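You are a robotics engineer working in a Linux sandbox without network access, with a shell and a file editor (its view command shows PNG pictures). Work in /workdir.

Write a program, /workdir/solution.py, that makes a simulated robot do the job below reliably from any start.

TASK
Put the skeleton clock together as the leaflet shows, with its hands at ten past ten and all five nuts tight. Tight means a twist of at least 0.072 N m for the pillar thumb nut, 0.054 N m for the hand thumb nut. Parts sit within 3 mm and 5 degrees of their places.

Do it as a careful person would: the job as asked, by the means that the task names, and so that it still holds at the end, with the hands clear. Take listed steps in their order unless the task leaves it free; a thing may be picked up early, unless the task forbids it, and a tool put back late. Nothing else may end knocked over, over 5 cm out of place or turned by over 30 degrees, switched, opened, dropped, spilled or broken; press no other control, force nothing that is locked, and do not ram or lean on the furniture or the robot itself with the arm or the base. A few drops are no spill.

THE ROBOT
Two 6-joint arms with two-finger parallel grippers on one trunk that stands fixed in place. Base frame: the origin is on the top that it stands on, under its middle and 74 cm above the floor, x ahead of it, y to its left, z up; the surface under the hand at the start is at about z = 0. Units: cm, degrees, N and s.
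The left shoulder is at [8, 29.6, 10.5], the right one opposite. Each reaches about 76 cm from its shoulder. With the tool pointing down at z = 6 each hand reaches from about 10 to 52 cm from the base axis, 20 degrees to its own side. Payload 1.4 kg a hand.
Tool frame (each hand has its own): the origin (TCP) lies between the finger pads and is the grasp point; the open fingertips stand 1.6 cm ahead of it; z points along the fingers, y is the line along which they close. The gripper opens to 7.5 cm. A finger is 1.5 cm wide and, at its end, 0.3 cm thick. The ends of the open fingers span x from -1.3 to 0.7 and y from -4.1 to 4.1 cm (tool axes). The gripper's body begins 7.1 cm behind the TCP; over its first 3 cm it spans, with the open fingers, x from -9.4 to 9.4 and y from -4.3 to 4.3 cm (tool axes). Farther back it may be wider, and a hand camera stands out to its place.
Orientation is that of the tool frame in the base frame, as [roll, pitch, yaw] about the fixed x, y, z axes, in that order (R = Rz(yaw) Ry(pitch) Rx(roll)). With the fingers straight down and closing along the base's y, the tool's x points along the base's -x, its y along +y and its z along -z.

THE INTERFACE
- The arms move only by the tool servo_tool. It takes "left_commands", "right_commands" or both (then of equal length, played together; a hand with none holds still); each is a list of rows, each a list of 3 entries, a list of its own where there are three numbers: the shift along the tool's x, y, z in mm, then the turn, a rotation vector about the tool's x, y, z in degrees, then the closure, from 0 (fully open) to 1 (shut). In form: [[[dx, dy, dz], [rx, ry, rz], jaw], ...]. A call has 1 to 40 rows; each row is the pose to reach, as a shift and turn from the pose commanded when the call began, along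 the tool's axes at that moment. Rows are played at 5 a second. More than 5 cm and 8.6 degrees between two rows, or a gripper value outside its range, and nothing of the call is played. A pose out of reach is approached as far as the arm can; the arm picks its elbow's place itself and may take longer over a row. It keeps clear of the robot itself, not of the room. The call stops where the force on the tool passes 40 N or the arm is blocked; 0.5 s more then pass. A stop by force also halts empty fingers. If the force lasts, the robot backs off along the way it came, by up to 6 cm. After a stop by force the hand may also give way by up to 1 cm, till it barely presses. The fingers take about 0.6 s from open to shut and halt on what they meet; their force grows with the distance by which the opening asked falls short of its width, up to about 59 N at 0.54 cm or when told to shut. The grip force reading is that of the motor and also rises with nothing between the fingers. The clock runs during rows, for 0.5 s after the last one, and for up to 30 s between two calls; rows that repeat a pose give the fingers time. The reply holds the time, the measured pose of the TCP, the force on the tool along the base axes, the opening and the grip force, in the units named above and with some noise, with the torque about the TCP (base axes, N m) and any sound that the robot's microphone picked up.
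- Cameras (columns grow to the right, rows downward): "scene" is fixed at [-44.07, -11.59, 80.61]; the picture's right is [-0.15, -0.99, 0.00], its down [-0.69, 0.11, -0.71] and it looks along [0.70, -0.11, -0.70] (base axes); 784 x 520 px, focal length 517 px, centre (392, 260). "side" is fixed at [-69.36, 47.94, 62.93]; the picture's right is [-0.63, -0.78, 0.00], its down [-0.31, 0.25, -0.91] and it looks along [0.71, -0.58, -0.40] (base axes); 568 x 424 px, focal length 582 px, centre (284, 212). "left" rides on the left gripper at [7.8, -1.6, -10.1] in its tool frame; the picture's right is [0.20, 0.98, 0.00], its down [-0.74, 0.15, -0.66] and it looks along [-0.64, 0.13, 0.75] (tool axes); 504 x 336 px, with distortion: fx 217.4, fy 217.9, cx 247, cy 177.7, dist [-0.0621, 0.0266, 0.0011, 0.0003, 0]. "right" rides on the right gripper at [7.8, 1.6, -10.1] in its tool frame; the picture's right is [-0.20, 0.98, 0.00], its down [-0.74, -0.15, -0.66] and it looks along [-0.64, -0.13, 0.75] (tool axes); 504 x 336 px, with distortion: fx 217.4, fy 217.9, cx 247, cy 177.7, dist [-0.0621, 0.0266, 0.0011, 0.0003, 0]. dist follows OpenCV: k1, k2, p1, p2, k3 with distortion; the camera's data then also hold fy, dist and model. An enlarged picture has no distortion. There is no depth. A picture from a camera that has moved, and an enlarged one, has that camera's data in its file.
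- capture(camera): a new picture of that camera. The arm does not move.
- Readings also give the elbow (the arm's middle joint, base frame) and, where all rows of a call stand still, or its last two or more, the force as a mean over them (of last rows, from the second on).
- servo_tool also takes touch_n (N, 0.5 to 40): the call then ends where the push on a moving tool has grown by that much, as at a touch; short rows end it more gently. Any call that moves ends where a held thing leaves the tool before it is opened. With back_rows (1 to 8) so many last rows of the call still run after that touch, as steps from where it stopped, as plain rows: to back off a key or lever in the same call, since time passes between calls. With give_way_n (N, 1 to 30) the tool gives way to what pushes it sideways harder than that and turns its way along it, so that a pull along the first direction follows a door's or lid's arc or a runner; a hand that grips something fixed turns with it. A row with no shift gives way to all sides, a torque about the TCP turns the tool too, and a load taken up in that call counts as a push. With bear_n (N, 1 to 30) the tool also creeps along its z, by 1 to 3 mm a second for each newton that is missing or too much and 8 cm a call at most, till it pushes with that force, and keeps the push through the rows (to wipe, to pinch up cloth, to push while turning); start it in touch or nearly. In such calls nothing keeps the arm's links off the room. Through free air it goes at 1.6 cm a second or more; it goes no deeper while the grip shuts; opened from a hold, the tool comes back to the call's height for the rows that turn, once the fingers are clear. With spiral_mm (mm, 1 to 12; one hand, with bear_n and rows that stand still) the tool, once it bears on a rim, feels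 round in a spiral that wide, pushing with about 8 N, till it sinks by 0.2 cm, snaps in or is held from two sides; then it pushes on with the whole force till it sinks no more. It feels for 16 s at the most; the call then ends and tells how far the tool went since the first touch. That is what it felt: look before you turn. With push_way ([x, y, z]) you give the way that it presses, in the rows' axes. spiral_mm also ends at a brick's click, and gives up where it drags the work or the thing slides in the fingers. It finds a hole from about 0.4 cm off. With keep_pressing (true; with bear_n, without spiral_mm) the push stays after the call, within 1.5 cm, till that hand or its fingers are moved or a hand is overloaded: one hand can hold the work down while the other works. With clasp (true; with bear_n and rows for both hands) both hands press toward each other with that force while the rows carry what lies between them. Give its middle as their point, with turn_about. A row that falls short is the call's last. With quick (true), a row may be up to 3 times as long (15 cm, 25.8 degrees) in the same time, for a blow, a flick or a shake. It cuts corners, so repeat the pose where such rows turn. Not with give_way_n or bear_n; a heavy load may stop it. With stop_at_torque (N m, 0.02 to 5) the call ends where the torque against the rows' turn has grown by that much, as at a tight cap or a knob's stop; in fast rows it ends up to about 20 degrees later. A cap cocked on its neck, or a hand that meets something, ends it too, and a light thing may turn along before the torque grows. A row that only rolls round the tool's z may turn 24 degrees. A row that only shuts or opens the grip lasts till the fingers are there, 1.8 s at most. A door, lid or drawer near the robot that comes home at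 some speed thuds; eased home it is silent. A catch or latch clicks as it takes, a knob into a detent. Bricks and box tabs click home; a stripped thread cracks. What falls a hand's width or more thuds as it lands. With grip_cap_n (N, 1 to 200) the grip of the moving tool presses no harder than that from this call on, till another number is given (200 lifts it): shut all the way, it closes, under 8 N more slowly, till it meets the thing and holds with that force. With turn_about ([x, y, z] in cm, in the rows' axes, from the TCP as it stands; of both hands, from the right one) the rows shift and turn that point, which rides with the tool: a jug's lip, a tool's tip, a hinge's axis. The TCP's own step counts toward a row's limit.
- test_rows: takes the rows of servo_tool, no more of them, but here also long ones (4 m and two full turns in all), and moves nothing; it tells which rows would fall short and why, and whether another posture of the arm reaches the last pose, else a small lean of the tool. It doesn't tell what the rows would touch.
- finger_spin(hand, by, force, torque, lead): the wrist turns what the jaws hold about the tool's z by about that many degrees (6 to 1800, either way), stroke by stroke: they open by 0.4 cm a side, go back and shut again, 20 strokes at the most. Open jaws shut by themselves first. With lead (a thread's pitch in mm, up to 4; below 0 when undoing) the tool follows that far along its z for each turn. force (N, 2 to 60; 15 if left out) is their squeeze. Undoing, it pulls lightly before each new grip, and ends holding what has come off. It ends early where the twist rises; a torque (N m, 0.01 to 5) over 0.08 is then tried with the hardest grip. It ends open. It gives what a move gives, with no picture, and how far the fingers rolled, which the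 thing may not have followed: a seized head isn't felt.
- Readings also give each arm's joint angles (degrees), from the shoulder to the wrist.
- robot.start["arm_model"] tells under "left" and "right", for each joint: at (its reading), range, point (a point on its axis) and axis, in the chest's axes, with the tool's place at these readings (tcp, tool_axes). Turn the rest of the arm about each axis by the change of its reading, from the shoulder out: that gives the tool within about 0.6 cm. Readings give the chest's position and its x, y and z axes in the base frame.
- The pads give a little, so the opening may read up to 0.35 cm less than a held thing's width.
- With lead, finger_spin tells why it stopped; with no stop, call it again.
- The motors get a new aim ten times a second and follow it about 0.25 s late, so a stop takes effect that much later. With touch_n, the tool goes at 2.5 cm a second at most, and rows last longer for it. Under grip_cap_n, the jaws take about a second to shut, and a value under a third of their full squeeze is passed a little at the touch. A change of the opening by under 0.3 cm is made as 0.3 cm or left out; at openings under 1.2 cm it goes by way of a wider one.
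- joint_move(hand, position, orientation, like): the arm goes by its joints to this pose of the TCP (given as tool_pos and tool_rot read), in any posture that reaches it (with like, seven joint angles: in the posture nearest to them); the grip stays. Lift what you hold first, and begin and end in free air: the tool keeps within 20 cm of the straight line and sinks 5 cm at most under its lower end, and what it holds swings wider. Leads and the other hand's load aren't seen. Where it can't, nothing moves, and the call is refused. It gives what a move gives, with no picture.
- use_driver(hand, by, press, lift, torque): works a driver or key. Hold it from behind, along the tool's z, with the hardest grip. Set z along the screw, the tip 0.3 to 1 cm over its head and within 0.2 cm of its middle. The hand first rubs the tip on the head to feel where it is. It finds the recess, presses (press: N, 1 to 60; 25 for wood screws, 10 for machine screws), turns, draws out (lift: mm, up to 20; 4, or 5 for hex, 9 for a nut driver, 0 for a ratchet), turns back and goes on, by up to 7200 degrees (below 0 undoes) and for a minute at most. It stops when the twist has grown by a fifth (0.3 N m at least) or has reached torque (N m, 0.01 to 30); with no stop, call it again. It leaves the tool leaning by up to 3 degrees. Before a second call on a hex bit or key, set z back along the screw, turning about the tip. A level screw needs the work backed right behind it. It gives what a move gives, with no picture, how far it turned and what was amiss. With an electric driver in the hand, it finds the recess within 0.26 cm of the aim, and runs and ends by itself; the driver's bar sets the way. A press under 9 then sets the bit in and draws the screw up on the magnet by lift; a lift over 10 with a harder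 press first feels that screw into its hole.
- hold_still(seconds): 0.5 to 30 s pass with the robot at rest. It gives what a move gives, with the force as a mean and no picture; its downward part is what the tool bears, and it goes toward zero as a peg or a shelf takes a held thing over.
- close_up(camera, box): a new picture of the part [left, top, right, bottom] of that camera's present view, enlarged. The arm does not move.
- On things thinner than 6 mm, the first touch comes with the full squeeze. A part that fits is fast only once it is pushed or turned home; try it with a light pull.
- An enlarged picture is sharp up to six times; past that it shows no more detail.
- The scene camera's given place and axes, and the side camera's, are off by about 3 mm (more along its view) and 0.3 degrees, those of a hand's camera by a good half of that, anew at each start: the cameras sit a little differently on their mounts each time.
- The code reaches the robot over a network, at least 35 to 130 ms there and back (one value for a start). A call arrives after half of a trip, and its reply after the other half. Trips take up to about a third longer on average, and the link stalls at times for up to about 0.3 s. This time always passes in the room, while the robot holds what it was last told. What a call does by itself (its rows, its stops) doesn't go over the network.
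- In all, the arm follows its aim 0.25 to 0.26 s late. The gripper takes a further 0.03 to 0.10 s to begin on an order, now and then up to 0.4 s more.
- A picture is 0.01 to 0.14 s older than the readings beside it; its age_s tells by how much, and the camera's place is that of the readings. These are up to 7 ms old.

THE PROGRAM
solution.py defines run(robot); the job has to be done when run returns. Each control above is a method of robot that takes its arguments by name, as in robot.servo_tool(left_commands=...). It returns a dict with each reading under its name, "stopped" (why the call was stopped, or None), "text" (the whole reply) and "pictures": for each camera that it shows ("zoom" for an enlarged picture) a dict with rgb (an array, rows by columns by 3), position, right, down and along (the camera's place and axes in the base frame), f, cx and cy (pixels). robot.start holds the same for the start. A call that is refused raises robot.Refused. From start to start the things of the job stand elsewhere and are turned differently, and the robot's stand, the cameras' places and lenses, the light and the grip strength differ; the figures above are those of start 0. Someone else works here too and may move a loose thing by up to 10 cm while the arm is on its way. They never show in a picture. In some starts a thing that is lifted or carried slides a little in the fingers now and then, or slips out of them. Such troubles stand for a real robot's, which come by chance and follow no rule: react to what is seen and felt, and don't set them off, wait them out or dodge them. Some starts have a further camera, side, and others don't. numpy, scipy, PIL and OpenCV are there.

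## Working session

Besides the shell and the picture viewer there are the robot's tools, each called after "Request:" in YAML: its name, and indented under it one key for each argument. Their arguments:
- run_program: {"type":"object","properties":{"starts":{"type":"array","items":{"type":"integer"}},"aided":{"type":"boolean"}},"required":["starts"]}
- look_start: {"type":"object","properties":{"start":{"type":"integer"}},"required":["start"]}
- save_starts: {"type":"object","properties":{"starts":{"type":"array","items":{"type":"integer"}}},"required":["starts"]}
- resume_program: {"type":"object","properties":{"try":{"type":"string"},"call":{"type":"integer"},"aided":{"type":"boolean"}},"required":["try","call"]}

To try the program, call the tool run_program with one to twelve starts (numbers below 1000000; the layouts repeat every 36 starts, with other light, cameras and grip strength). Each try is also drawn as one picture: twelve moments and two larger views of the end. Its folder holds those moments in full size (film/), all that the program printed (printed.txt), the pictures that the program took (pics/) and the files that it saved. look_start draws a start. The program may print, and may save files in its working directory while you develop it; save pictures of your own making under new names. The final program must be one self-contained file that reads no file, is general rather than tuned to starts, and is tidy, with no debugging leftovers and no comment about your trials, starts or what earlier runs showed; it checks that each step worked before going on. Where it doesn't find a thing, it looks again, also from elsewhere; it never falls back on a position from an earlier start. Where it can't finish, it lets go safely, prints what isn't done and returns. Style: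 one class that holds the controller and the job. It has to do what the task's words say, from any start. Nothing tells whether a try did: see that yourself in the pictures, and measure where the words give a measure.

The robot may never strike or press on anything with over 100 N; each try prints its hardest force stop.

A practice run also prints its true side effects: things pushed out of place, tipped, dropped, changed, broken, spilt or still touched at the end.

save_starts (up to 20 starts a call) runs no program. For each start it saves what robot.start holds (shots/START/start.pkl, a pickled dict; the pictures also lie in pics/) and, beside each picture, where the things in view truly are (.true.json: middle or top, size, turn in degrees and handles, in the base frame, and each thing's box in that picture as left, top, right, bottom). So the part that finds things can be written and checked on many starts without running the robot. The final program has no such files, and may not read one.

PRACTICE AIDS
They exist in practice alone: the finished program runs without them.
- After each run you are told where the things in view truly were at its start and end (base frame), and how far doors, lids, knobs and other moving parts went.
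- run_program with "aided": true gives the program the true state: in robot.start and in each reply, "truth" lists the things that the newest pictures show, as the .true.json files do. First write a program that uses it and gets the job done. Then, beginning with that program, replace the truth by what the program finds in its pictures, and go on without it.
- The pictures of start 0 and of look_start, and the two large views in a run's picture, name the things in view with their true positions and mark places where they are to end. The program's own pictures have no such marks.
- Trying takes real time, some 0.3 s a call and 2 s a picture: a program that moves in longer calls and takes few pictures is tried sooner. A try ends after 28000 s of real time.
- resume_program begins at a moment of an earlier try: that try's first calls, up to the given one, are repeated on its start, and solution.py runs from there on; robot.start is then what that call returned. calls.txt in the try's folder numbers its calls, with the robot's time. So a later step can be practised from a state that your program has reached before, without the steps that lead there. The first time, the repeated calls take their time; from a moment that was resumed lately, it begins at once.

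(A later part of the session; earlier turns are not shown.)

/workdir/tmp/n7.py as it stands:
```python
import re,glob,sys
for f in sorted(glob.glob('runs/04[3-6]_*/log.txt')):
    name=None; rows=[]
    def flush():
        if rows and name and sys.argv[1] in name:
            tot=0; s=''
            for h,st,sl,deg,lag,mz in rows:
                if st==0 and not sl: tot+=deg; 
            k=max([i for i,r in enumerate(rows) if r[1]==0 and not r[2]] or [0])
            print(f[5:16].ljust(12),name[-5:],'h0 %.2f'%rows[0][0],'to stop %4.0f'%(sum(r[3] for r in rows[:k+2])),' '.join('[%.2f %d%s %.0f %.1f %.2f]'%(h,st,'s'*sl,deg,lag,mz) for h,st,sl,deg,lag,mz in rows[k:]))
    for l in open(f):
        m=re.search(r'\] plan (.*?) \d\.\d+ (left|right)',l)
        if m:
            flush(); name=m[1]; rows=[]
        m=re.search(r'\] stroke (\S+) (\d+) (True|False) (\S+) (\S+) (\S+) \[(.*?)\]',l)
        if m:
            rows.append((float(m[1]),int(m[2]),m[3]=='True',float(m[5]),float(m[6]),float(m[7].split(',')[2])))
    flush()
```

Request:
run_program:
  starts: [110,111,112,113,114,116,117,119,120,122,123,125]
  aided: false

```text
start 110: the program ran to its end; ended at 3316 s after 1973 calls; force stops 0; side effects: none; picture: runs/047_start110/film.png
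truly, at the start (base frame, cm): clock backboard middle [19.9, -8.7, 6.3], turned 7.0 degrees; mainspring barrel middle [35.2, 37.3, 1.4], turned 82.0 degrees; large clock wheel middle [51.9, 16.5, 1.8], turned -122.0 degrees; copper clock wheel middle [11.7, 8.9, 1.9], turned -146.0 degrees; escape wheel middle [36.4, -8.3, 2.2], turned -117.0 degrees; clock anchor middle [33.5, 16.5, 3.2], turned -65.0 degrees; clock front plate middle [30.7, -27.3, 1.2], turned 89.0 degrees; cannon pinion middle [43.6, 28.1, 2.4], turned -71.0 degrees; minute wheel middle [47.1, -0.3, 0.7], turned -36.0 degrees; hour wheel middle [40.6, -0.5, 1.1], turned 0.0 degrees; clock dial middle [19.5, -47.1, 1.3], turned -16.0 degrees; hour hand middle [43.2, -45.2, 0.4], turned 12.0 degrees; minute hand middle [37.1, -54.8, 0.4], turned 141.0 degrees; pillar thumb nut middle [35.9, -1.4, 0.5], turned 166.0 degrees; pillar thumb nut middle [43.0, -10.6, 0.5], turned 103.0 degrees; pillar thumb nut middle [43.2, -28.0, 0.5], turned 23.0 degrees
truly, at the end (base frame, cm): clock backboard middle [19.6, -8.3, 6.3], turned 11.0 degrees; mainspring barrel middle [16.6, -9.6, 4.0], turned -57.0 degrees; large clock wheel middle [19.6, -8.3, 4.4], turned -53.0 degrees; copper clock wheel middle [22.1, -6.5, 4.5], turned -166.0 degrees; escape wheel middle [19.9, -4.9, 4.8], turned -166.0 degrees; clock anchor middle [17.9, -5.2, 4.8], turned 10.0 degrees; clock front plate middle [19.6, -8.2, 8.3], turned 11.0 degrees; cannon pinion middle [19.6, -8.2, 9.7], turned -135.0 degrees; minute wheel middle [21.7, -9.3, 9.0], turned 3.0 degrees; hour wheel middle [19.6, -8.3, 9.8], turned -56.0 degrees; clock dial middle [19.6, -8.3, 8.7], turned 10.0 degrees; hour hand middle [18.3, -7.6, 10.5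], turned 65.0 degrees; minute hand middle [21.4, -6.8, 11.2], turned -51.0 degrees; pillar thumb nut middle [26.5, -11.3, 7.8], turned 131.0 degrees; pillar thumb nut middle [14.3, -13.5, 7.8], turned 70.0 degrees; pillar thumb nut middle [13.9, -5.1, 7.8], turned 51.0 degrees
missing []
The clock is put together, with its nuts tight.
done

start 111: the program ran to its end; ended at 2314 s after 1213 calls; force stops 0; side effects: none; picture: runs/047_start111/film.png
truly, at the start (base frame, cm): clock backboard middle [25.5, -8.1, 6.3], turned 5.0 degrees; mainspring barrel middle [43.1, 29.3, 2.2], turned 163.0 degrees; large clock wheel middle [26.6, 10.1, 2.8], turned -64.0 degrees; copper clock wheel middle [46.8, 19.3, 1.9], turned -85.0 degrees; escape wheel middle [7.8, 15.3, 2.2], turned -150.0 degrees; clock anchor middle [18.0, 33.2, 2.2], turned -9.0 degrees; clock front plate middle [29.4, -30.1, 1.2], turned -76.0 degrees; cannon pinion middle [38.2, -11.2, 1.4], turned 73.0 degrees; hour wheel middle [13.3, 7.6, 1.1], turned -15.0 degrees; clock dial middle [18.9, -48.0, 1.3], turned -40.0 degrees; hour hand middle [50.3, -47.2, 0.4], turned -31.0 degrees; minute hand middle [39.3, -53.8, 0.4], turned -10.0 degrees; pillar thumb nut middle [48.9, -17.1, 0.5], turned 130.0 degrees; pillar thumb nut middle [47.5, -10.4, 0.5], turned -172.0 degrees; pillar thumb nut middle [45.0, -21.2, 0.5], turned -151.0 degrees; pillar thumb nut middle [41.7, -30.9, 0.5], turned -112.0 degrees
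truly, at the end (base frame, cm): clock backboard middle [25.5, -8.0, 6.3], turned 5.0 degrees; mainspring barrel middle [22.3, -9.1, 4.0], turned -46.0 degrees; large clock wheel middle [25.5, -8.0, 4.4], turned -67.0 degrees; copper clock wheel middle [28.1, -6.4, 4.5], turned -62.0 degrees; escape wheel middle [26.1, -4.6, 4.8], turned 152.0 degrees; clock anchor middle [24.0, -4.8, 4.8], turned 6.0 degrees; clock front plate middle [25.5, -8.0, 8.3], turned 5.0 degrees; cannon pinion middle [25.5, -8.0, 9.7], turned 95.0 degrees; minute wheel middle [27.6, -9.2, 9.0], turned 86.0 degrees; hour wheel middle [25.5, -8.1, 9.8], turned 5.0 degrees; clock dial middle [25.5, -8.0, 8.7], turned 5.0 degrees; hour hand middle [24.3, -7.4, 10.5], turned 62.0 degrees; minute hand middle [27.4, -6.7, 11.4], turned -55.0 degrees; hand thumb nut middle [25.5, -8.0, 12.4], turned 143.0 degrees; tuning dial middle [28.8, 59.5, 1.3], turned -90.0 degrees; terminal thumb nut middle [38.3, 59.0, 0.6], turned -90.0 degrees
missing []
The clock is put together, with its nuts tight.
done

start 112: the program ran to its end; ended at 2805 s after 1680 calls; force stops 0; side effects: none; picture: runs/047_start112/film.png
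truly, at the start (base frame, cm): clock backboard middle [22.0, 1.1, 6.3], turned -85.0 degrees; mainspring barrel middle [17.6, 23.5, 1.4], turned 2.0 degrees; large clock wheel middle [17.7, 34.1, 1.8], turned 136.0 degrees; copper clock wheel middle [22.8, 15.9, 2.9], turned -172.0 degrees; escape wheel middle [37.6, 7.9, 2.2], turned 157.0 degrees; clock anchor middle [31.4, 44.6, 2.2], turned -6.0 degrees; clock front plate middle [23.8, -19.0, 1.2], turned -105.0 degrees; cannon pinion middle [45.9, 30.6, 1.4], turned -44.0 degrees; minute wheel middle [48.1, 21.0, 0.7], turned -175.0 degrees; hour wheel middle [51.8, 36.9, 1.1], turned -134.0 degrees; clock dial middle [22.1, -37.6, 1.3], turned -99.0 degrees; hour hand middle [51.5, -23.2, 0.4], turned 25.0 degrees; minute hand middle [34.7, -39.8, 0.4], turned 111.0 degrees; pillar thumb nut middle [38.2, 1.0, 0.5], turned 172.0 degrees; pillar thumb nut middle [47.0, -1.6, 0.5], turned -151.0 degrees; pillar thumb nut middle [36.2, -29.4, 0.5], turned -34.0 degrees
truly, at the end (base frame, cm): clock backboard middle [21.9, 1.2, 6.3], turned -84.0 degrees; mainspring barrel middle [20.8, 4.3, 4.0], turned -82.0 degrees; large clock wheel middle [21.9, 1.1, 4.4], turned 127.0 degrees; copper clock wheel middle [23.5, -1.4, 4.5], turned -166.0 degrees; escape wheel middle [25.3, 0.6, 4.8], turned 156.0 degrees; clock anchor middle [25.1, 2.6, 4.8], turned -84.0 degrees; clock front plate middle [22.0, 1.2, 8.3], turned -85.0 degrees; cannon pinion middle [21.9, 1.2, 9.7], turned -97.0 degrees; minute wheel middle [20.7, -0.8, 9.0], turned 101.0 degrees; hour wheel middle [21.9, 1.2, 9.8], turned 113.0 degrees; clock dial middle [21.9, 1.2, 8.7], turned -85.0 degrees; hour hand middle [22.6, 2.5, 10.5],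 turned -29.0 degrees; minute hand middle [23.3, -0.8, 11.2], turned -146.0 degrees; pillar thumb nut middle [26.6, -3.4, 7.8], turned -160.0 degrees; pillar thumb nut middle [18.4, -5.4, 7.8], turned 25.0 degrees; hand thumb nut middle [21.9, 1.2, 12.4], turned 128.0 degrees
missing []
The clock is put together, with its nuts tight.
done

start 113: the program ran to its end; ended at 2511 s after 1333 calls; force stops 0; side effects: none; picture: runs/047_start113/film.png
truly, at the start (base frame, cm): clock backboard middle [29.8, -8.2, 6.3], turned -88.0 degrees; mainspring barrel middle [15.4, -15.2, 1.4], turned 112.0 degrees; large clock wheel middle [41.2, 9.1, 2.8], turned 121.0 degrees; copper clock wheel middle [48.8, 7.2, 2.9], turned -20.0 degrees; escape wheel middle [53.5, 27.4, 1.1], turned -96.0 degrees; clock anchor middle [39.1, 33.1, 2.2], turned -115.0 degrees; clock front plate middle [28.4, -28.3, 1.2], turned -94.0 degrees; cannon pinion middle [43.3, -4.0, 1.4], turned -108.0 degrees; minute wheel middle [49.3, 14.9, 1.7], turned -54.0 degrees; hour wheel middle [15.0, 13.9, 1.1], turned 170.0 degrees; clock dial middle [18.7, -44.5, 1.3], turned 14.0 degrees; hour hand middle [32.2, -50.4, 0.4], turned -101.0 degrees; minute hand middle [40.3, -36.9, 0.4], turned -58.0 degrees; pillar thumb nut middle [42.7, -17.5, 0.5], turned -19.0 degrees; pillar thumb nut middle [48.5, -25.4, 0.5], turned -107.0 degrees; pillar thumb nut middle [44.0, -25.3, 0.5], turned -135.0 degrees
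truly, at the end (base frame, cm): clock backboard middle [29.8, -8.2, 6.3], turned -89.0 degrees; mainspring barrel middle [28.9, -5.0, 4.0], turned 113.0 degrees; large clock wheel middle [29.8, -8.3, 4.4], turned 96.0 degrees; copper clock wheel middle [31.2, -10.9, 4.5], turned -34.0 degrees; escape wheel middle [33.1, -9.0, 4.8], turned -54.0 degrees; clock anchor middle [33.1, -7.0, 4.8], turned -89.0 degrees; clock front plate middle [29.8, -8.3, 8.3], turned -89.0 degrees; cannon pinion middle [29.8, -8.2, 9.7], turned -128.0 degrees; minute wheel middle [28.4, -10.3, 9.0], turned -83.0 degrees; hour wheel middle [29.7, -8.2, 9.8], turned 146.0 degrees; clock dial middle [29.7, -8.2, 8.7], turned -89.0 degrees; hour hand middle [30.5, -7.0, 10.5], turned -34.0 degrees; minute hand middle [30.9, -10.3, 11.2], turned -151.0 degrees; pillar thumb nut middle [34.1, -13.1, 7.8], turned -19.0 degrees; pillar thumb nut middle [25.8, -14.5, 7.8], turned -102.0 degrees; pillar thumb nut middle [25.5, -2.1, 7.8], turned -111.0 degrees
missing []
Not done: minute hand.
done

start 114: the program ran to its end; ended at 2537 s after 1366 calls; force stops 0; side effects: none; picture: runs/047_start114/film.png
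truly, at the start (base frame, cm): clock backboard middle [22.5, -16.7, 6.3], turned -160.0 degrees; mainspring barrel middle [14.4, 16.5, 1.4], turned -107.0 degrees; large clock wheel middle [35.2, 0.6, 2.8], turned -91.0 degrees; copper clock wheel middle [21.6, -1.6, 1.9], turned 118.0 degrees; escape wheel middle [36.4, 20.6, 3.2], turned -172.0 degrees; clock anchor middle [44.4, -10.4, 2.2], turned 154.0 degrees; clock front plate middle [28.6, -35.0, 1.2], turned 8.0 degrees; cannon pinion middle [50.4, 8.4, 0.5], turned 103.0 degrees; minute wheel middle [32.6, 6.5, 1.7], turned 79.0 degrees; hour wheel middle [45.6, 19.7, 2.1], turned -64.0 degrees; clock dial middle [13.2, -52.5, 1.3], turned -54.0 degrees; hour hand middle [43.8, -56.4, 0.4], turned 44.0 degrees; minute hand middle [34.9, -62.4, 0.4], turned -111.0 degrees; pillar thumb nut middle [38.4, -19.9, 0.5], turned -171.0 degrees; pillar thumb nut middle [50.9, -41.4, 0.5], turned -28.0 degrees; pillar thumb nut middle [18.0, -30.0, 0.5], turned -56.0 degrees
truly, at the end (base frame, cm): clock backboard middle [22.6, -16.9, 6.3], turned -158.0 degrees; mainspring barrel middle [25.3, -15.0, 4.0], turned -136.0 degrees; large clock wheel middle [22.7, -16.9, 4.4], turned -115.0 degrees; copper clock wheel middle [20.6, -19.1, 4.5], turned 125.0 degrees; escape wheel middle [23.1, -20.3, 4.8], turned 60.0 degrees; clock anchor middle [25.0, -19.5, 4.8], turned -157.0 degrees; clock front plate middle [22.6, -16.8, 8.3], turned -158.0 degrees; cannon pinion middle [22.7, -16.9, 9.7], turned 62.0 degrees; minute wheel middle [20.3, -16.3, 9.0], turned 16.0 degrees; hour wheel middle [22.7, -16.9, 9.8], turned -118.0 degrees; clock dial middle [22.6, -16.9, 8.7], turned -158.0 degrees; hour hand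 middle [24.1, -17.3, 10.5], turned -105.0 degrees; minute hand middle [21.2, -18.7, 11.4], turned 142.0 degrees; pillar thumb nut middle [28.8, -18.9, 7.8], turned -170.0 degrees; pillar thumb nut middle [19.6, -22.6, 7.8], turned -25.0 degrees; pillar thumb nut middle [26.8, -10.7, 7.8], turned -4.0 degrees
missing []
The clock is put together, with its nuts tight.
done

start 116: the program ran to its end; ended at 2442 s after 1263 calls; force stops 0; side effects: none; picture: runs/047_start116/film.png
truly, at the start (base frame, cm): clock backboard middle [25.8, 20.4, 6.3], turned 96.0 degrees; mainspring barrel middle [48.0, 58.6, 1.4], turned -85.0 degrees; large clock wheel middle [36.0, 49.9, 2.8], turned -96.0 degrees; copper clock wheel middle [31.2, 64.7, 1.9], turned 46.0 degrees; escape wheel middle [42.2, 25.4, 2.2], turned 29.0 degrees; clock anchor middle [46.7, 41.6, 2.2], turned -54.0 degrees; clock front plate middle [16.2, 0.2, 1.2], turned 95.0 degrees; cannon pinion middle [43.5, 30.4, 1.4], turned -28.0 degrees; minute wheel middle [43.7, 14.5, 0.7], turned 78.0 degrees; hour wheel middle [18.6, 44.6, 1.1], turned 68.0 degrees; clock dial middle [17.4, -17.6, 1.3], turned -88.0 degrees; hour hand middle [41.6, -16.9, 0.4], turned -59.0 degrees; minute hand middle [47.1, -29.3, 0.4], turned -64.0 degrees; pillar thumb nut middle [49.3, 5.3, 0.5], turned 105.0 degrees; pillar thumb nut middle [32.4, -0.6, 0.5], turned -123.0 degrees; pillar thumb nut middle [45.4, 7.5, 0.5], turned 121.0 degrees
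truly, at the end (base frame, cm): clock backboard middle [25.6, 20.4, 6.3], turned 97.0 degrees; mainspring barrel middle [26.8, 17.3, 4.0], turned -167.0 degrees; large clock wheel middle [25.6, 20.4, 4.4], turned -162.0 degrees; copper clock wheel middle [24.0, 22.9, 4.5], turned -70.0 degrees; escape wheel middle [22.2, 20.9, 4.8], turned 37.0 degrees; clock anchor middle [22.4, 18.8, 4.8], turned 97.0 degrees; clock front plate middle [25.6, 20.4, 8.3], turned 97.0 degrees; cannon pinion middle [25.6, 20.4, 9.7], turned -48.0 degrees; minute wheel middle [26.7, 22.5, 9.0], turned 132.0 degrees; hour wheel middle [25.6, 20.4, 9.8], turned -75.0 degrees; clock dial middle [25.5, 20.4, 8.7], turned 97.0 degrees; hour hand middle [25.0, 19.0, 10.5], turned 154.0 degrees; minute hand middle [24.2, 22.3, 11.3], turned 37.0 degrees; pillar thumb nut middle [30.5, 14.7, 7.8], turned 78.0 degrees; pillar thumb nut middle [20.8, 24.8, 7.8], turned -69.0 degrees; pillar thumb nut middle [29.0, 27.0, 7.8], turned 125.0 degrees
missing []
The clock is put together, with its nuts tight.
done

start 117: the program ran to its end; ended at 2323 s after 1182 calls; force stops 0; side effects: none; picture: runs/047_start117/film.png
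truly, at the start (base frame, cm): clock backboard middle [36.1, 22.6, 6.3], turned 2.0 degrees; mainspring barrel middle [28.4, 68.2, 1.4], turned -90.0 degrees; large clock wheel middle [47.7, 63.9, 1.8], turned 100.0 degrees; copper clock wheel middle [24.1, 41.7, 2.9], turned 8.0 degrees; escape wheel middle [53.2, 54.0, 2.2], turned 45.0 degrees; clock anchor middle [42.7, 42.8, 3.2], turned 174.0 degrees; clock front plate middle [18.2, 4.2, 1.2], turned -111.0 degrees; cannon pinion middle [28.1, 57.7, 2.4], turned 179.0 degrees; minute wheel middle [25.5, 48.9, 1.7], turned -141.0 degrees; hour wheel middle [12.7, 53.4, 1.1], turned 88.0 degrees; clock dial middle [13.6, -12.3, 1.3], turned 93.0 degrees; hour hand middle [31.3, -18.8, 0.4], turned -102.0 degrees; minute hand middle [32.4, -25.0, 0.4], turned -41.0 degrees; pillar thumb nut middle [49.4, 13.8, 0.5], turned -9.0 degrees; pillar thumb nut middle [29.3, 3.4, 0.5], turned 50.0 degrees; pillar thumb nut middle [38.4, -1.6, 0.5], turned -79.0 degrees
truly, at the end (base frame, cm): clock backboard middle [36.3, 22.7, 6.3], turned 2.0 degrees; mainspring barrel middle [33.1, 21.7, 4.0], turned -133.0 degrees; large clock wheel middle [36.3, 22.7, 4.4], turned 45.0 degrees; copper clock wheel middle [39.0, 24.0, 4.5], turned -19.0 degrees; escape wheel middle [37.1, 26.0, 4.8], turned 21.0 degrees; clock anchor middle [35.0, 25.9, 4.8], turned 2.0 degrees; clock front plate middle [36.2, 22.7, 8.3], turned 2.0 degrees; cannon pinion middle [36.3, 22.6, 9.7], turned 123.0 degrees; minute wheel middle [38.2, 21.4, 9.0], turned 131.0 degrees; hour wheel middle [36.2, 22.6, 9.8], turned -1.0 degrees; clock dial middle [36.2, 22.7, 8.7], turned 2.0 degrees; hour hand middle [35.0, 23.3, 10.5], turned 57.0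 degrees; minute hand middle [38.3, 23.9, 11.3], turned -59.0 degrees; pillar thumb nut middle [31.2, 26.7, 7.8], turned -30.0 degrees; pillar thumb nut middle [30.2, 18.3, 7.8], turned 70.0 degrees; pillar thumb nut middle [42.6, 18.7, 7.8], turned -63.0 degrees
missing []
Stopped: the hand nut cannot be reached.
Not done: hand nut.
done

start 119: the program ran to its end; ended at 2214 s after 1123 calls; force stops 0; side effects: none; picture: runs/047_start119/film.png
truly, at the start (base frame, cm): clock backboard middle [26.7, 12.9, 6.3], turned -82.0 degrees; mainspring barrel middle [47.8, 41.0, 1.4], turned 52.0 degrees; large clock wheel middle [20.5, 37.0, 2.8], turned -160.0 degrees; copper clock wheel middle [39.9, 49.1, 2.9], turned -45.0 degrees; escape wheel middle [35.7, 28.7, 3.2], turned -91.0 degrees; clock anchor middle [47.9, 13.2, 2.2], turned 67.0 degrees; clock front plate middle [28.0, -10.2, 1.2], turned -68.0 degrees; cannon pinion middle [38.4, 55.1, 1.4], turned 18.0 degrees; minute wheel middle [41.3, 21.9, 0.7], turned -115.0 degrees; hour wheel middle [19.4, 45.4, 1.8], turned -7.0 degrees; clock dial middle [29.5, -31.5, 1.3], turned -159.0 degrees; hour hand middle [38.4, -19.8, 0.4], turned 7.0 degrees; minute hand middle [49.7, -35.4, 0.4], turned 137.0 degrees; pillar thumb nut middle [40.9, 8.9, 0.5], turned 71.0 degrees; pillar thumb nut middle [38.1, -5.3, 0.5], turned 152.0 degrees; pillar thumb nut middle [47.7, -6.6, 0.5], turned 178.0 degrees
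truly, at the end (base frame, cm): clock backboard middle [26.9, 12.8, 6.3], turned -82.0 degrees; mainspring barrel middle [25.6, 15.9, 4.0], turned -29.0 degrees; large clock wheel middle [26.9, 12.8, 4.4], turned 103.0 degrees; copper clock wheel middle [28.5, 10.3, 4.5], turned -109.0 degrees; escape wheel middle [30.3, 12.4, 4.8], turned -98.0 degrees; clock anchor middle [30.0, 14.4, 4.8], turned -83.0 degrees; clock front plate middle [26.8, 12.8, 8.3], turned -82.0 degrees; cannon pinion middle [26.8, 12.8, 9.7], turned -50.0 degrees; minute wheel middle [25.7, 10.7, 9.0], turned 177.0 degrees; hour wheel middle [26.8, 12.8, 9.8], turned -83.0 degrees; clock dial middle [26.8, 12.8, 8.7], turned -82.0 degrees; hour hand middle [27.5, 14.1, 10.5], turned -28.0 degrees; minute hand middle [28.3, 10.9, 11.3], turned -144.0 degrees; pillar thumb nut middle [30.3, 18.3, 7.8], turned 51.0 degrees; pillar thumb nut middle [23.5, 6.1, 7.8], turned 170.0 degrees; pillar thumb nut middle [31.7, 8.4, 7.8], turned 173.0 degrees
missing []
The clock is put together, with its nuts tight.
done

start 120: the program ran to its end; ended at 2464 s after 1354 calls; force stops 0; side effects: none; picture: runs/047_start120/film.png
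truly, at the start (base frame, cm): clock backboard middle [34.1, -1.1, 6.3], turned 3.0 degrees; mainspring barrel middle [50.9, 32.5, 1.4], turned 136.0 degrees; large clock wheel middle [37.1, 32.1, 2.8], turned -163.0 degrees; copper clock wheel middle [48.3, -5.2, 1.9], turned -39.0 degrees; escape wheel middle [12.9, 18.9, 2.2], turned -5.0 degrees; clock anchor middle [19.9, 4.0, 2.2], turned 107.0 degrees; clock front plate middle [12.3, -13.9, 1.2], turned -39.0 degrees; cannon pinion middle [31.0, 25.9, 2.4], turned -69.0 degrees; minute wheel middle [39.6, 25.3, 1.7], turned 74.0 degrees; hour wheel middle [44.2, 14.7, 2.1], turned -176.0 degrees; clock dial middle [27.9, -46.4, 1.3], turned -38.0 degrees; hour hand middle [52.2, -23.4, 0.4], turned -80.0 degrees; minute hand middle [55.5, -34.6, 0.4], turned 45.0 degrees; pillar thumb nut middle [49.0, -12.0, 0.5], turned -173.0 degrees; pillar thumb nut middle [39.3, -14.7, 0.5], turned -55.0 degrees; pillar thumb nut middle [43.1, -15.6, 0.5], turned 12.0 degrees
truly, at the end (base frame, cm): clock backboard middle [34.1, -1.1, 6.3], turned 2.0 degrees; mainspring barrel middle [30.9, -2.0, 4.0], turned -7.0 degrees; large clock wheel middle [34.0, -1.1, 4.4], turned 157.0 degrees; copper clock wheel middle [36.7, 0.3, 4.5], turned -20.0 degrees; escape wheel middle [34.8, 2.2, 4.8], turned -17.0 degrees; clock anchor middle [32.8, 2.2, 4.8], turned 2.0 degrees; clock front plate middle [34.1, -1.1, 8.3], turned 3.0 degrees; cannon pinion middle [34.1, -1.1, 9.7], turned -98.0 degrees; minute wheel middle [36.1, -2.4, 9.0], turned 47.0 degrees; hour wheel middle [34.1, -1.1, 9.8], turned 157.0 degrees; clock dial middle [34.0, -1.1, 8.7], turned 3.0 degrees; hour hand middle [32.9, -0.3, 10.5], turned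 57.0 degrees; minute hand middle [36.1, 0.1, 11.3], turned -59.0 degrees; pillar thumb nut middle [40.4, -5.1, 7.8], turned 161.0 degrees; pillar thumb nut middle [38.9, 3.3, 7.8], turned -59.0 degrees; pillar thumb nut middle [28.9, 2.9, 7.8], turned 0.0 degrees
missing []
The clock is put together, with its nuts tight.
done

start 122: the program ran to its end; ended at 2256 s after 1215 calls; force stops 0; side effects: none; picture: runs/047_start122/film.png
truly, at the start (base frame, cm): clock backboard middle [36.3, -6.7, 6.3], turned -83.0 degrees; mainspring barrel middle [7.3, 13.0, 1.4], turned -120.0 degrees; large clock wheel middle [40.0, 21.8, 2.8], turned -107.0 degrees; copper clock wheel middle [15.9, -0.2, 1.9], turned -94.0 degrees; escape wheel middle [35.1, 34.8, 2.2], turned 95.0 degrees; clock anchor middle [17.6, 8.8, 2.2], turned 49.0 degrees; clock front plate middle [27.0, -28.7, 1.2], turned 92.0 degrees; cannon pinion middle [47.9, 0.3, 1.4], turned -91.0 degrees; minute wheel middle [24.2, 10.9, 1.7], turned 18.0 degrees; hour wheel middle [43.2, 29.3, 1.8], turned 15.0 degrees; clock dial middle [23.9, -51.2, 1.3], turned -155.0 degrees; hour hand middle [53.5, -37.2, 0.4], turned -8.0 degrees; minute hand middle [39.2, -61.7, 0.4], turned -20.0 degrees; pillar thumb nut middle [48.7, -17.1, 0.5], turned 15.0 degrees; pillar thumb nut middle [35.1, -20.4, 0.5], turned -135.0 degrees; pillar thumb nut middle [47.0, -26.3, 0.5], turned 179.0 degrees
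truly, at the end (base frame, cm): clock backboard middle [36.3, -6.5, 6.3], turned -83.0 degrees; mainspring barrel middle [35.1, -3.5, 4.0], turned -129.0 degrees; large clock wheel middle [36.4, -6.6, 4.4], turned -145.0 degrees; copper clock wheel middle [37.9, -9.1, 4.5], turned -132.0 degrees; escape wheel middle [39.8, -7.1, 4.8], turned -4.0 degrees; clock anchor middle [39.5, -5.0, 4.8], turned -83.0 degrees; clock front plate middle [36.3, -6.6, 8.3], turned -83.0 degrees; cannon pinion middle [36.3, -6.5, 9.7], turned -129.0 degrees; minute wheel middle [35.2, -8.7, 9.0], turned 25.0 degrees; hour wheel middle [36.3, -6.5, 9.8], turned -141.0 degrees; clock dial middle [36.3, -6.6, 8.7], turned -83.0 degrees; hour hand middle [36.9, -5.2, 10.5], turned -28.0 degrees; minute hand middle [37.7, -8.4, 11.2], turned -143.0 degrees; pillar thumb nut middle [31.4, -0.9, 7.8], turned 35.0 degrees; pillar thumb nut middle [32.9, -13.2, 7.8], turned -141.0 degrees; pillar thumb nut middle [41.1, -11.0, 7.8], turned 157.0 degrees
missing []
The clock is put together, with its nuts tight.
done

start 123: the program ran to its end; ended at 2373 s after 1221 calls; force stops 0; side effects: none; picture: runs/047_start123/film.png
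truly, at the start (base frame, cm): clock backboard middle [23.5, -15.9, 6.3], turned 14.0 degrees; mainspring barrel middle [21.4, 4.7, 2.1], turned -83.0 degrees; large clock wheel middle [41.9, -15.7, 1.8], turned -103.0 degrees; copper clock wheel middle [9.3, 13.4, 1.9], turned 106.0 degrees; escape wheel middle [50.2, 10.8, 2.2], turned 11.0 degrees; clock anchor middle [43.4, 8.9, 3.2], turned 22.0 degrees; clock front plate middle [20.5, -38.1, 1.2], turned 104.0 degrees; cannon pinion middle [48.8, 17.7, 1.4], turned -78.0 degrees; minute wheel middle [39.8, -2.3, 1.7], turned -117.0 degrees; hour wheel middle [48.0, -12.3, 1.1], turned -94.0 degrees; clock dial middle [19.6, -57.9, 1.3], turned 43.0 degrees; hour hand middle [36.6, -45.7, 0.4], turned -172.0 degrees; minute hand middle [51.5, -61.7, 0.4], turned -74.0 degrees; pillar thumb nut middle [36.9, -21.8, 0.5], turned 17.0 degrees; pillar thumb nut middle [38.7, -36.4, 0.5], turned -157.0 degrees; pillar thumb nut middle [42.8, -33.5, 0.5], turned -167.0 degrees
truly, at the end (base frame, cm): clock backboard middle [23.4, -15.8, 6.3], turned 14.0 degrees; mainspring barrel middle [20.5, -17.4, 4.0], turned 51.0 degrees; large clock wheel middle [23.4, -15.8, 4.4], turned -125.0 degrees; copper clock wheel middle [25.7, -13.9, 4.5], turned 85.0 degrees; escape wheel middle [23.4, -12.4, 4.8], turned -66.0 degrees; clock anchor middle [21.4, -12.9, 4.8], turned 14.0 degrees; clock front plate middle [23.3, -15.8, 8.3], turned 14.0 degrees; cannon pinion middle [23.3, -15.8, 9.7], turned -125.0 degrees; minute wheel middle [25.6, -16.7, 9.0], turned -161.0 degrees; hour wheel middle [23.4, -15.7, 9.8], turned -125.0 degrees; clock dial middle [23.3, -15.7, 8.7], turned 14.0 degrees; hour hand middle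 [22.0, -15.2, 10.5], turned 69.0 degrees; minute hand middle [25.1, -14.1, 11.3], turned -45.0 degrees; pillar thumb nut middle [18.4, -21.3, 7.8], turned -20.0 degrees; pillar thumb nut middle [17.5, -12.9, 7.8], turned -108.0 degrees; pillar thumb nut middle [27.2, -10.5, 7.8], turned -144.0 degrees
missing []
The clock is put together, with its nuts tight.
done

start 125: the program ran to its end; ended at 2459 s after 1385 calls; force stops 0; side effects: none; picture: runs/047_start125/film.png
truly, at the start (base frame, cm): clock backboard middle [30.7, 13.6, 6.3], turned -92.0 degrees; mainspring barrel middle [49.6, 40.8, 1.4], turned -5.0 degrees; large clock wheel middle [12.6, 37.7, 1.8], turned -155.0 degrees; copper clock wheel middle [13.3, 9.8, 1.9], turned 121.0 degrees; escape wheel middle [10.4, 16.7, 2.2], turned -173.0 degrees; clock anchor middle [39.7, 36.9, 3.2], turned -113.0 degrees; clock front plate middle [35.6, -3.6, 1.2], turned 0.0 degrees; cannon pinion middle [43.6, 15.6, 1.4], turned -137.0 degrees; minute wheel middle [23.2, 29.4, 1.7], turned -44.0 degrees; hour wheel middle [26.6, 55.6, 1.1], turned -127.0 degrees; clock dial middle [16.7, -16.5, 1.3], turned -39.0 degrees; hour hand middle [42.1, -24.2, 0.4], turned -157.0 degrees; minute hand middle [57.6, -27.3, 0.4], turned 144.0 degrees; pillar thumb nut middle [45.3, 2.5, 0.5], turned -98.0 degrees; pillar thumb nut middle [46.4, 9.4, 0.5], turned 115.0 degrees; pillar thumb nut middle [47.7, -10.6, 0.5], turned -67.0 degrees
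truly, at the end (base frame, cm): clock backboard middle [30.4, 13.7, 6.3], turned -92.0 degrees; mainspring barrel middle [29.8, 16.9, 4.0], turned -95.0 degrees; large clock wheel middle [30.4, 13.6, 4.4], turned -172.0 degrees; copper clock wheel middle [31.6, 10.9, 4.5], turned 150.0 degrees; escape wheel middle [33.7, 12.6, 4.8], turned -160.0 degrees; clock anchor middle [33.8, 14.7, 4.8], turned -92.0 degrees; clock front plate middle [30.5, 13.7, 8.3], turned -92.0 degrees; cannon pinion middle [30.5, 13.6, 9.7], turned -142.0 degrees; minute wheel middle [29.0, 11.8, 9.0], turned -157.0 degrees; hour wheel middle [30.5, 13.6, 9.8], turned 176.0 degrees; clock dial middle [30.4, 13.7, 8.7], turned -92.0 degrees; hour hand middle [31.4, 14.7, 10.5], turned -38.0 degrees; minute hand middle [31.4, 11.5, 11.3], turned -154.0 degrees; pillar thumb nut middle [34.8, 18.5, 7.8], turned -158.0 degrees; pillar thumb nut middle [34.4, 8.5, 7.8], turned 97.0 degrees; pillar thumb nut middle [26.0, 7.6, 7.8], turned -30.0 degrees
missing []
The clock is put together, with its nuts tight.
done
```

```bash
cd /workdir; grep -n "hand nut\|TROUBLE" runs/047_start117/log.txt | grep -v "blob" | cut -c1-200 | tail -30; echo; tail -12 runs/047_start113/log.txt | cut -c1-170
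```

```text
956:[1129 t2187 c148] TIPPED hand nut [61.23 -7.25  1.27] 178.92
957:[1131 t2189 c148]   see hand nut [0.67 0.62] [ 0.01  0.28  0.01  0.03 -0.02  0.19]
958:[1133 t2193 c148]   see hand nut [0.67 0.6 ] [-0.07 -0.2  -0.05 -0.11  0.12 -0.16]
960:[1133 t2193 c148] TIPPED hand nut [61.17 -7.17  1.23] 178.8
961:[1133 t2193 c160] TROUBLE the hand nut cannot be reached
963:[1137 t2211 c160] TIPPED hand nut [61.17 -7.17  1.23] 178.8
964:[1139 t2213 c160]   see hand nut [0.74 0.69] [ 0.25 -0.42  0.22 -0.19 -0.31 -0.3 ]
965:[1141 t2217 c160]   see hand nut [0.73 0.7 ] [-0.1   0.54 -0.05  0.24  0.32  0.22]
967:[1141 t2217 c160] TIPPED hand nut [61.32 -7.05  1.4 ] 178.8
968:[1141 t2217 c167] TROUBLE the hand nut cannot be reached
970:[1145 t2231 c167] TIPPED hand nut [61.32 -7.05  1.4 ] 178.8
971:[1147 t2233 c168]   see hand nut [0.68 0.65] [-0.1  -0.19 -0.13 -0.15  0.18 -0.1 ]
972:[1149 t2236 c168]   see hand nut [0.77 0.77] [ 0.15 -0.32 -0.17 -0.39 -0.16 -0.14]
974:[1149 t2236 c168] TIPPED hand nut [61.38 -7.57  1.1 ] 178.55
975:[1149 t2236 c174] TROUBLE the hand nut cannot be reached
977:[1153 t2250 c174] TIPPED hand nut [61.38 -7.57  1.1 ] 178.55
978:[1155 t2252 c174]   see hand nut [0.71 0.68] [-0.1   0.12  0.25 -0.11 -0.06  0.14]
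979:[1157 t2256 c175]   see hand nut [0.64 0.59] [-0.07  0.24 -0.09  0.23  0.2   0.08]
981:[1157 t2256 c175] TIPPED hand nut [61.21 -7.21  1.26] 178.5
982:[1157 t2256 c187] TROUBLE the hand nut cannot be reached
984:[1161 t2275 c187] TIPPED hand nut [61.21 -7.21  1.26] 178.5
985:[1163 t2279 c187]   see hand nut [0.74 0.71] [-0.01 -0.1  -0.07 -0.21  0.    0.02]
986:[1165 t2283 c187]   see hand nut [0.63 0.57] [ 0.03 -0.14 -0.05 -0.2  -0.01 -0.01]
988:[1165 t2283 c187] TIPPED hand nut [61.23 -7.45  1.14] 178.27
989:[1165 t2283 c194] TROUBLE the hand nut cannot be reached
991:[1169 t2296 c194] TIPPED hand nut [61.23 -7.45  1.14] 178.27
992:[1171 t2298 c194]   see hand nut [0.65 0.6 ] [-0.02  0.61 -0.01  0.26  0.1   0.41]
993:[1173 t2302 c195]   see hand nut [0.67 0.62] [ 0.05 -0.41  0.06 -0.02  0.09 -0.41]
995:[1173 t2302 c195] TIPPED hand nut [61.26 -7.26  1.2 ] 178.26
996:[1173 t2302 c201] TROUBLE the hand nut cannot be reached

[1315 t2477 c178] straddle [-0.    0.04  0.01] 1
[1316 t2479 c178] width 1.19 29.5
[1317 t2487 c178] stroke 0.03 2 True -0.03 38.81 1.72 [-0.02, 0.06, 0.19] [-1.5, -2.1, 0.9] 1.14 [-0.12 -0.26  0.03]
[1320 t2490 c178]   see board 0.8142554428338341 [ 0.05  0.02  0.    0.03 -0.13 -0.09]
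[1321 t2490 c178]   see seated [0.67 0.78] [ 0.08  0.04  0.04 -0.28  0.25  0.  ]
[1322 t2493 c178] KEEP 1322
[1324 t2497 c178]   see board 0.8039643766829196 [ 0.22 -0.09 -0.07  0.03 -0.23 -0.65]
[1325 t2497 c178]   see seated [0.72 0.73] [-0.04  0.   -0.15 -0.4  -0.09 -0.65]
[1325 t2497 c178] RESULT hour hand [-0.   -0.04 -0.15  0.09 -0.41 -0.65]
[1327 t2500 c178]   see board 0.8263486112052877 [ 0.15 -0.08 -0.03  0.05 -0.05 -0.33]
[1328 t2500 c179]   see seated [0.57 0.59] [ 0.    0.01  0.07  2.82 -0.95 -5.95]
[1328 t2500 c179] RESULT minute hand [-0.01  0.    0.07  1.    2.8  -5.95]
```

```bash
cd /workdir; for s in 110 111 112 113 114 116 119 120 122 123 125; do echo "== $s"; grep "TROUBLE" runs/047_start$s/log.txt | sed 's/ t[0-9]* c[0-9]*\]/]/; s/TROUBLE //' | cut -c1-80 | tr '\n' ';' | cut -c1-1100; echo; done; python3 - <<'E'
import re
s=open('/workdir/tmp/n7.py').read().replace("04[3-6]_","047_").replace("f[5:16]","f[14:17]")
open('/workdir/tmp/n7.py','w').write(s)
E
python3 tmp/n7.py hand | cut -c1-200
```

```text
== 110
[178] the large wheel is not where it was;[302] the escape wheel is not where it was;[596] the escape wheel is not where it was;[884] the escape wheel is not where it was;[1005] the pillar nut 1 is not where it was;[1495] the minute wheel is not where it was;[1587] a place is out of reach;[1612] the backboard is not where it was;

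== 111
[186] the large wheel slipped out of the fingers;[252] the copper wheel slipped out of the fingers;[898] the cannon pinion is not where it was;

== 112
[279] the escape wheel is not where it was;[427] the escape wheel is not where it was;[571] the escape wheel is not where it was;[1209] the pillar nut 4 slipped out of the fingers;

== 113
[407] the front plate slipped out of the fingers;[448] the front plate is not where it was;[1188] the minute hand was not caught by the fingers;[1196] the minute hand is not where it was;

== 114

== 116

== 119

== 120
[782] the pillar nut 4 is not where it was;

== 122

== 123

== 125
[170] the barrel slipped out of the fingers;[222] the arm was stopped on its way down;[266] the arm was stopped on its way down;[306] the arm was stopped on its way down;

110          d nut h0 0.50 to stop 2232 [0.09 0 239 1.0 0.05] [0.03 1 75 0.1 0.08] [0.03 2s 30 0.1 0.13]
111          d nut h0 0.55 to stop 2205 [0.11 0 240 1.0 0.01] [0.11 1 50 0.1 -0.04] [0.06 2s 8 0.0 0.07]
112          d nut h0 0.48 to stop 2193 [0.07 0 200 0.6 0.06] [0.02 1 194 -0.1 0.03] [-0.03 2s 14 0.1 0.02]
113          d nut h0 0.51 to stop 2172 [0.09 0 210 0.7 0.04] [0.04 1 71 -0.1 -0.03] [0.03 2s 39 1.7 0.19]
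114          d nut h0 0.50 to stop 2175 [0.13 0 245 0.6 0.05] [0.05 1 217 0.4 0.06] [0.01 2s 39 0.1 0.06]
116          d nut h0 0.53 to stop 2176 [0.15 0 244 1.4 0.06] [0.12 1 223 0.1 0.03] [0.07 1s 39 1.0 0.13] [0.05 2 46 0.7 0.09]
119          d nut h0 0.56 to stop 2251 [0.17 0 234 1.4 0.06] [0.13 1 140 0.0 -0.01] [0.10 2s 20 0.0 0.06]
120          d nut h0 0.50 to stop 2216 [0.08 0 125 0.5 0.08] [0.04 1 124 1.8 0.19] [-0.00 2s 23 0.1 0.08]
122          d nut h0 0.49 to stop 2274 [0.14 0 190 0.8 0.03] [0.10 1 186 -0.0 -0.04] [0.06 2s 10 0.1 0.10]
123          d nut h0 0.47 to stop 2169 [0.07 0 245 0.6 0.04] [-0.02 1 211 0.0 0.03] [-0.02 2s 2 0.0 0.02]
125          d nut h0 0.49 to stop 2279 [0.11 0 239 0.9 0.00] [0.07 1 125 0.1 0.03] [0.04 2s 36 0.0 0.09]
```

```bash
cd /workdir; grep -n "def squared" -B1 -A14 src/20_vision.py; grep -n "def stances" -A22 src/20_vision.py; grep -n "hand nut" runs/047_start117/log.txt | head -4 | cut -c1-200; cat src/65_search.py | sed -n 75,214p
```

```text
135-
136:    def squared(self, at):
137-        """The same pose, upright if it nearly is; a round solid that is tipped gets its y axis level."""
138-        if lean(at) < 2.5:
139-            return pose(at[:3, 3], rz(heading(at)))
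140-        if not self.turned or lean(at) < 6:
141-            return at
142-        return pose(at[:3, 3], rz(np.arctan2(at[1, 2], at[0, 2])) @ ry(np.radians(lean(at))))
143-
144-    def outline(self, eye, spacing):
145-        """Edge points, their directions and their sharpness, for an eye in the solid's own frame."""
146-        points, ways, sharp = [], [], []
147-
148-        def line(a, b, weight=1.0):
149-            length = np.linalg.norm(b - a)
150-            n = int(round(length / spacing))
111:    def stances(self, upright):
112-        """The ways in which the solid may stand upright, or else lean or lie on the table."""
113-        spins = [0] if self.turned else np.arange(24) * np.pi / 12
114-        if upright:
115-            return list(rz(np.array(spins)))
116-        hull = ConvexHull(self.corners)
117-        a, b, c = np.moveaxis(self.corners[hull.simplices], 1, 0)
118-        areas, normals = np.linalg.norm(np.cross(b - a, c - a), axis=1), hull.equations[:, :3]
119-        if self.turned:
120-            normals = np.stack([np.hypot(*normals.T[:2]), 0 * areas, normals[:, 2]], 1)
121-        downs = [-UP] + [rz(roll) @ unit((-1, 0, -0.035)) for roll in self.rolls]
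122-        for normal in normals[np.argsort(-areas)]:
123-            if max(np.dot(downs, normal)) < 0.98 and areas[normals @ normal > 0.99].sum() > 0.07 * areas.sum():
124-                downs.append(normal)
125-        downs += [ry(-tilt) @ -UP for tilt in (0.27, 0.55)]
126-        lying = [rx(np.pi) if down[2] > 0.999 else swing(down, -UP) for down in downs[1:]]
127-        return [rz(yaw) @ axes for axes in lying for yaw in np.arange(20) * np.pi / 10]
128-
129-    def leeway(self, at, across, height):
130-        """How loosely a rough look tells the pose: things that stand or lie have a sure tilt, those that lean do not."""
131-        spread = loose(across, height, 6.0 if 6 < lean(at) < 45 else 1.0, 0.0 if self.turned and lean(at) < 6 else 6.0)
132-        if lean(at) > 45 and not self.turned:
133-            spread[3:, 3:] += np.outer(at[:3, 2], at[:3, 2]) * 0.15 ** 2
55:[85 t94 c16]   found [('hand nut', 0.41, [61.0, -7.0])]
60:[95 t113 c18]   found [('hour wheel', 0.56, [12.0, 54.0]), ('hand nut', 0.3, [12.0, 55.0])]
68:[99 t113 c21]   found [('cannon pinion', 0.61, [28.0, 58.0]), ('hand nut', 0.24, [29.0, 61.0])]
99:[125 t138 c39]   tipped [('hand nut', 0.17, [56.0, 57.0], 90)]
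                guess = self.rest(solid, guess[:3, :3], view, view.project(carry(guess, solid.middle)))
                if match < 0.15:
                    break
                elif upright:
                    at = fit([view], solid, guess, solid.leeway(guess, 0.6, 0.3), 0.2 + solid.radius / 20)[0]
                elif solid.turned or lean(guess) > 45:
                    at = self.find(view, solid, guess, solid.leeway(guess, 0.3, 0.3), SWINGS)[0]
                else:
                    at = self.find(view, solid, guess, loose(0.4, 0.3, 10, 180), YAWS, guess)[0]
                within, around = (cover(view, [(solid, at)], 1, grow)[cells].sum() for grow in (0.25, 1.3))
                score = support(view, solid, at) * min(exposed(view, solid, at) + 0.2, 1) - 0.4 * (1 - within / (around + 1))
                if score > 0.2:
                    at = at @ pose(axes=rz(self.read_dial(view, at))) if solid is DIAL else at
                    sightings.append((score - 0.04 * (not upright), solid, at, view.frame[:3, 3]))
        return sightings

    def bare(self, arm, joints, points, grow):
        """Which points on the bench the arm's camera sees clear of the robot and of the known things."""
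        eye, (centres, radii) = arm.camera(joints)[:3, 3], arm.balls(joints, arm.width)
        apart = np.linalg.norm(centres - eye, axis=1) > radii + 1
        own = [(fingers(arm.width), arm.place(joints)), (Balls(centres[apart], radii[apart]), np.eye(4))]
        return unhidden(eye, points, own, -0.3) & unhidden(eye, points, self.bodies([arm, self.peg_board]), -grow)

    def in_sight(self, arm, joints, cells):
        """Which cells of the table the arm's camera sees well with these joint angles."""
        lens = self.lenses[arm.name]
        lens.frame = arm.camera(joints)
        way = lens.frame[:3, 3] - cells
        good = lens.inside(lens.project(cells), 18) & (np.linalg.norm(way, axis=1) < np.minimum(58, way[:, 2] / 0.6))
        for step in ((1.5, 0, 0), (-1.5, 0, 0), (0, 1.5, 0), (0, -1.5, 0)):
            good[good] = self.bare(arm, joints, cells[good] + step, 0.8)
        return good

    def next_look(self, cells, weights):
        """The arm and the joint angles from which most of the unseen cells can be seen, and their weight."""
        options = [(0.0, None, None)]
        for target in cells[self.random.choice(len(cells), 5, p=weights / weights.sum())]:
            for arm in self.arms:
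                for joints in self.outlooks(arm, target, 42, 4, floor=9):
                    options.append((weights[self.in_sight(arm, joints, cells)].sum(), arm, joints))
        return max(options, key=lambda o: o[0])

    def see_big(self, arm, thing, face):
        """Bring the belief about a big thing into line with what the arm's camera shows of it."""
        if exposed(self.lens(arm), thing.solid, thing.at) > 0.2:
            view = self.snap(arm, carry(thing.at, face), [thing], 2)
            at = self.find(view, thing.solid, thing.at, loose(0.5, 0.15, 0.4, 1.5))[0]
            self.note(thing.name, view, thing.solid, at, support(view, thing.solid, at), gap(thing.at, at))
            if support(view, thing.solid, at) > 0.45:
                thing.at = at

    def patches(self, arm):
        """Groups of points on the bench where the arm's camera shows edges that nothing known explains."""
        marks = np.zeros((800, 800), np.uint8)
        for u, v in ((0, 0), (0.48, 0), (0, 0.48), (0.48, 0.48)):
            view = self.shoot(arm, (u, v, u + 0.52, v + 0.52), [self.peg_board])
            busy = view.busy().astype(np.uint8)
            if self.peg_board.at is not None:
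                for point in carry(self.peg_board.at, PEG_BOARD.outline(carry(inverse(self.peg_board.at), view.frame[:3, 3]), 0.2)[0]):
                    if view.inside(view.project(point), -10):
                        cv2.circle(busy, view.project(point).round().astype(int), int(0.25 * view.scale(point)) + 2, 0, -1)
            points = view.on_level(np.argwhere(busy)[:, ::-1], 0.5)
            marks[tuple(np.clip(points[:, :2] * 4 + 400, 0, 799).astype(int).T)] = 1
            self.quad(view, arm)
        cells = np.argwhere(marks)
        points = np.column_stack([(cells - 399.5) / 4, np.full(len(cells), 0.5)])
        good = (self.bench(points) > 0) & (np.linalg.norm(points - view.frame[:3, 3], axis=1) < 62)
        good[good] = self.bare(arm, arm.joints, points[good], 0.8)
        marks[tuple(cells[~good].T)] = 0
        labels = cv2.connectedComponents(cv2.dilate(marks, np.ones((4, 4))))[1][tuple(cells.T)] * good
        groups = [points[labels == label] for label in set(labels) - {0}]
        return [g for g in groups if len(g) >= 12 and np.ptp(g, axis=0).max() < 24 and np.linalg.eigvalsh(np.cov(g.T))[1] > 0.22 ** 2]

    def scan(self, arm):
        """Enlarged pictures, with the pixels of its edges, of each unknown thing that the arm's camera shows."""
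        if exposed(self.lens(arm), BOARD, self.board.at) > 0.8:
            self.see_board(arm)
        if self.peg_board.at is None:
            self.find_peg_board([arm])
        else:
            self.see_big(arm, self.peg_board, PEG_FACE)
        self.see_big(arm, self.leaflet, LEAFLET_FACE)
        for points in self.patches(arm):
            view = self.snap(arm, points, [self.peg_board], 2.0)
            self.blob(view, points)
            yield view, view.project(points)

    def find_peg_board(self, cameras):
        places = lattice(-30, 80, -80, 80, 2)
        apart = np.minimum(*(t.solid.distance(carry(inverse(t.at), places + UP)) for t in (self.board, self.leaflet)))
        places = places[(self.bench(places) > 6) & (apart > 8)]
        self.find_big(self.peg_board, PEG_FACE, places, YAWS[:6], np.add.outer([0, np.pi / 2], [0, -0.12, 0.12]).ravel(), cameras)

    def allot(self, parts, sightings, least):
        """Give each part the best sighting that scores at least this and isn't taken; the kinds left without one."""
        for part in parts:
            part.at = None
        for score, solid, at, eye in sorted(sightings, key=lambda s: -s[0]):
            part = next((part for part in parts if part.at is None and part.solid is solid), None)
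            if part is None or score <= least:
                continue
            middle, points = carry(at, solid.middle), carry(at, [solid.middle, *part.points])
            ray = unit(middle - eye)
            if all(other.solid.distance(carry(inverse(other.at), points)).min() > 0.3
                   and np.linalg.norm(np.cross(carry(other.at, other.solid.middle) - eye, ray)) > 1.5
                   for other in parts if other.at is not None):
                part.at, part.sure = solid.squared(at), score > 0.42 and lean(at) < 6
                part.spread = solid.leeway(at, 0.45, 0.15) + block_diag(np.outer(ray, ray) * (0.4 / ray[2]) ** 2, np.zeros((3, 3)))
        return list(dict.fromkeys(part.solid for part in parts if part.at is None))

    def search(self, parts, near=None):
        """Look over the bench with the hand cameras till these parts are found, first round the place `near`."""
        cells = lattice(-40, 90, -90, 90, 3)
        cells = cells[(self.bench(cells) > 0) & (cells @ self.walls[0, :3] + self.walls[0, 3] > 0)]
        sightings, puzzles = [], []
        missing = solids = self.allot(parts, sightings, 1)
        for sure, fair in ((0.45, 0.34), (0.55, 0.3), (0.55, 0.25)):
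            weights = np.ones(len(cells)) if near is None else 1 + 30 * np.exp(-((cells - near) ** 2).sum(1) / 12 ** 2)
            for count in range(14):
                gain, arm, joints = self.next_look(cells, weights)
                self.set_jaws(arm, 0.5)
                if not self.get_to(arm, joints):
                    continue
                weights = weights * np.where(self.in_sight(arm, joints, cells), 1e-3, 1)
                self.say("look", arm.name, gain, weights.sum(), np.degrees(joints))
                for view, pixels in self.scan(arm):
                    found = self.recognise(view, pixels, solids, True)
                    self.say("  found", [(next(p.name for p in parts if p.solid is s[1]), round(float(s[0]), 2), s[2][:2, 3].round().tolist()) for s in sorted(found, key=lambda s: -s[0])[:2]])
                    sightings += found
                    puzzles += [(view.slim(), pixels)] * all(score < 0.6 for score, *_ in found)
                missing, last = self.allot(parts, sightings, sure), gain < 4 or count == 13
                while puzzles and missing and (last or len(missing) < 3):
                    found = self.recognise(*puzzles.pop(), missing, False)
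                    self.say("  tipped", [(next(p.name for p in parts if p.solid is s[1]), round(float(s[0]), 2), s[2][:2, 3].round().tolist(), round(lean(s[2]))) for s in sorted(found, key=lambda s: -s[0])[:2]])
                    sightings += found
                if not self.allot(parts, sightings, sure) or last:
                    break
            if not self.allot(parts, sightings, fair):
                break
        self.place_walls()
```

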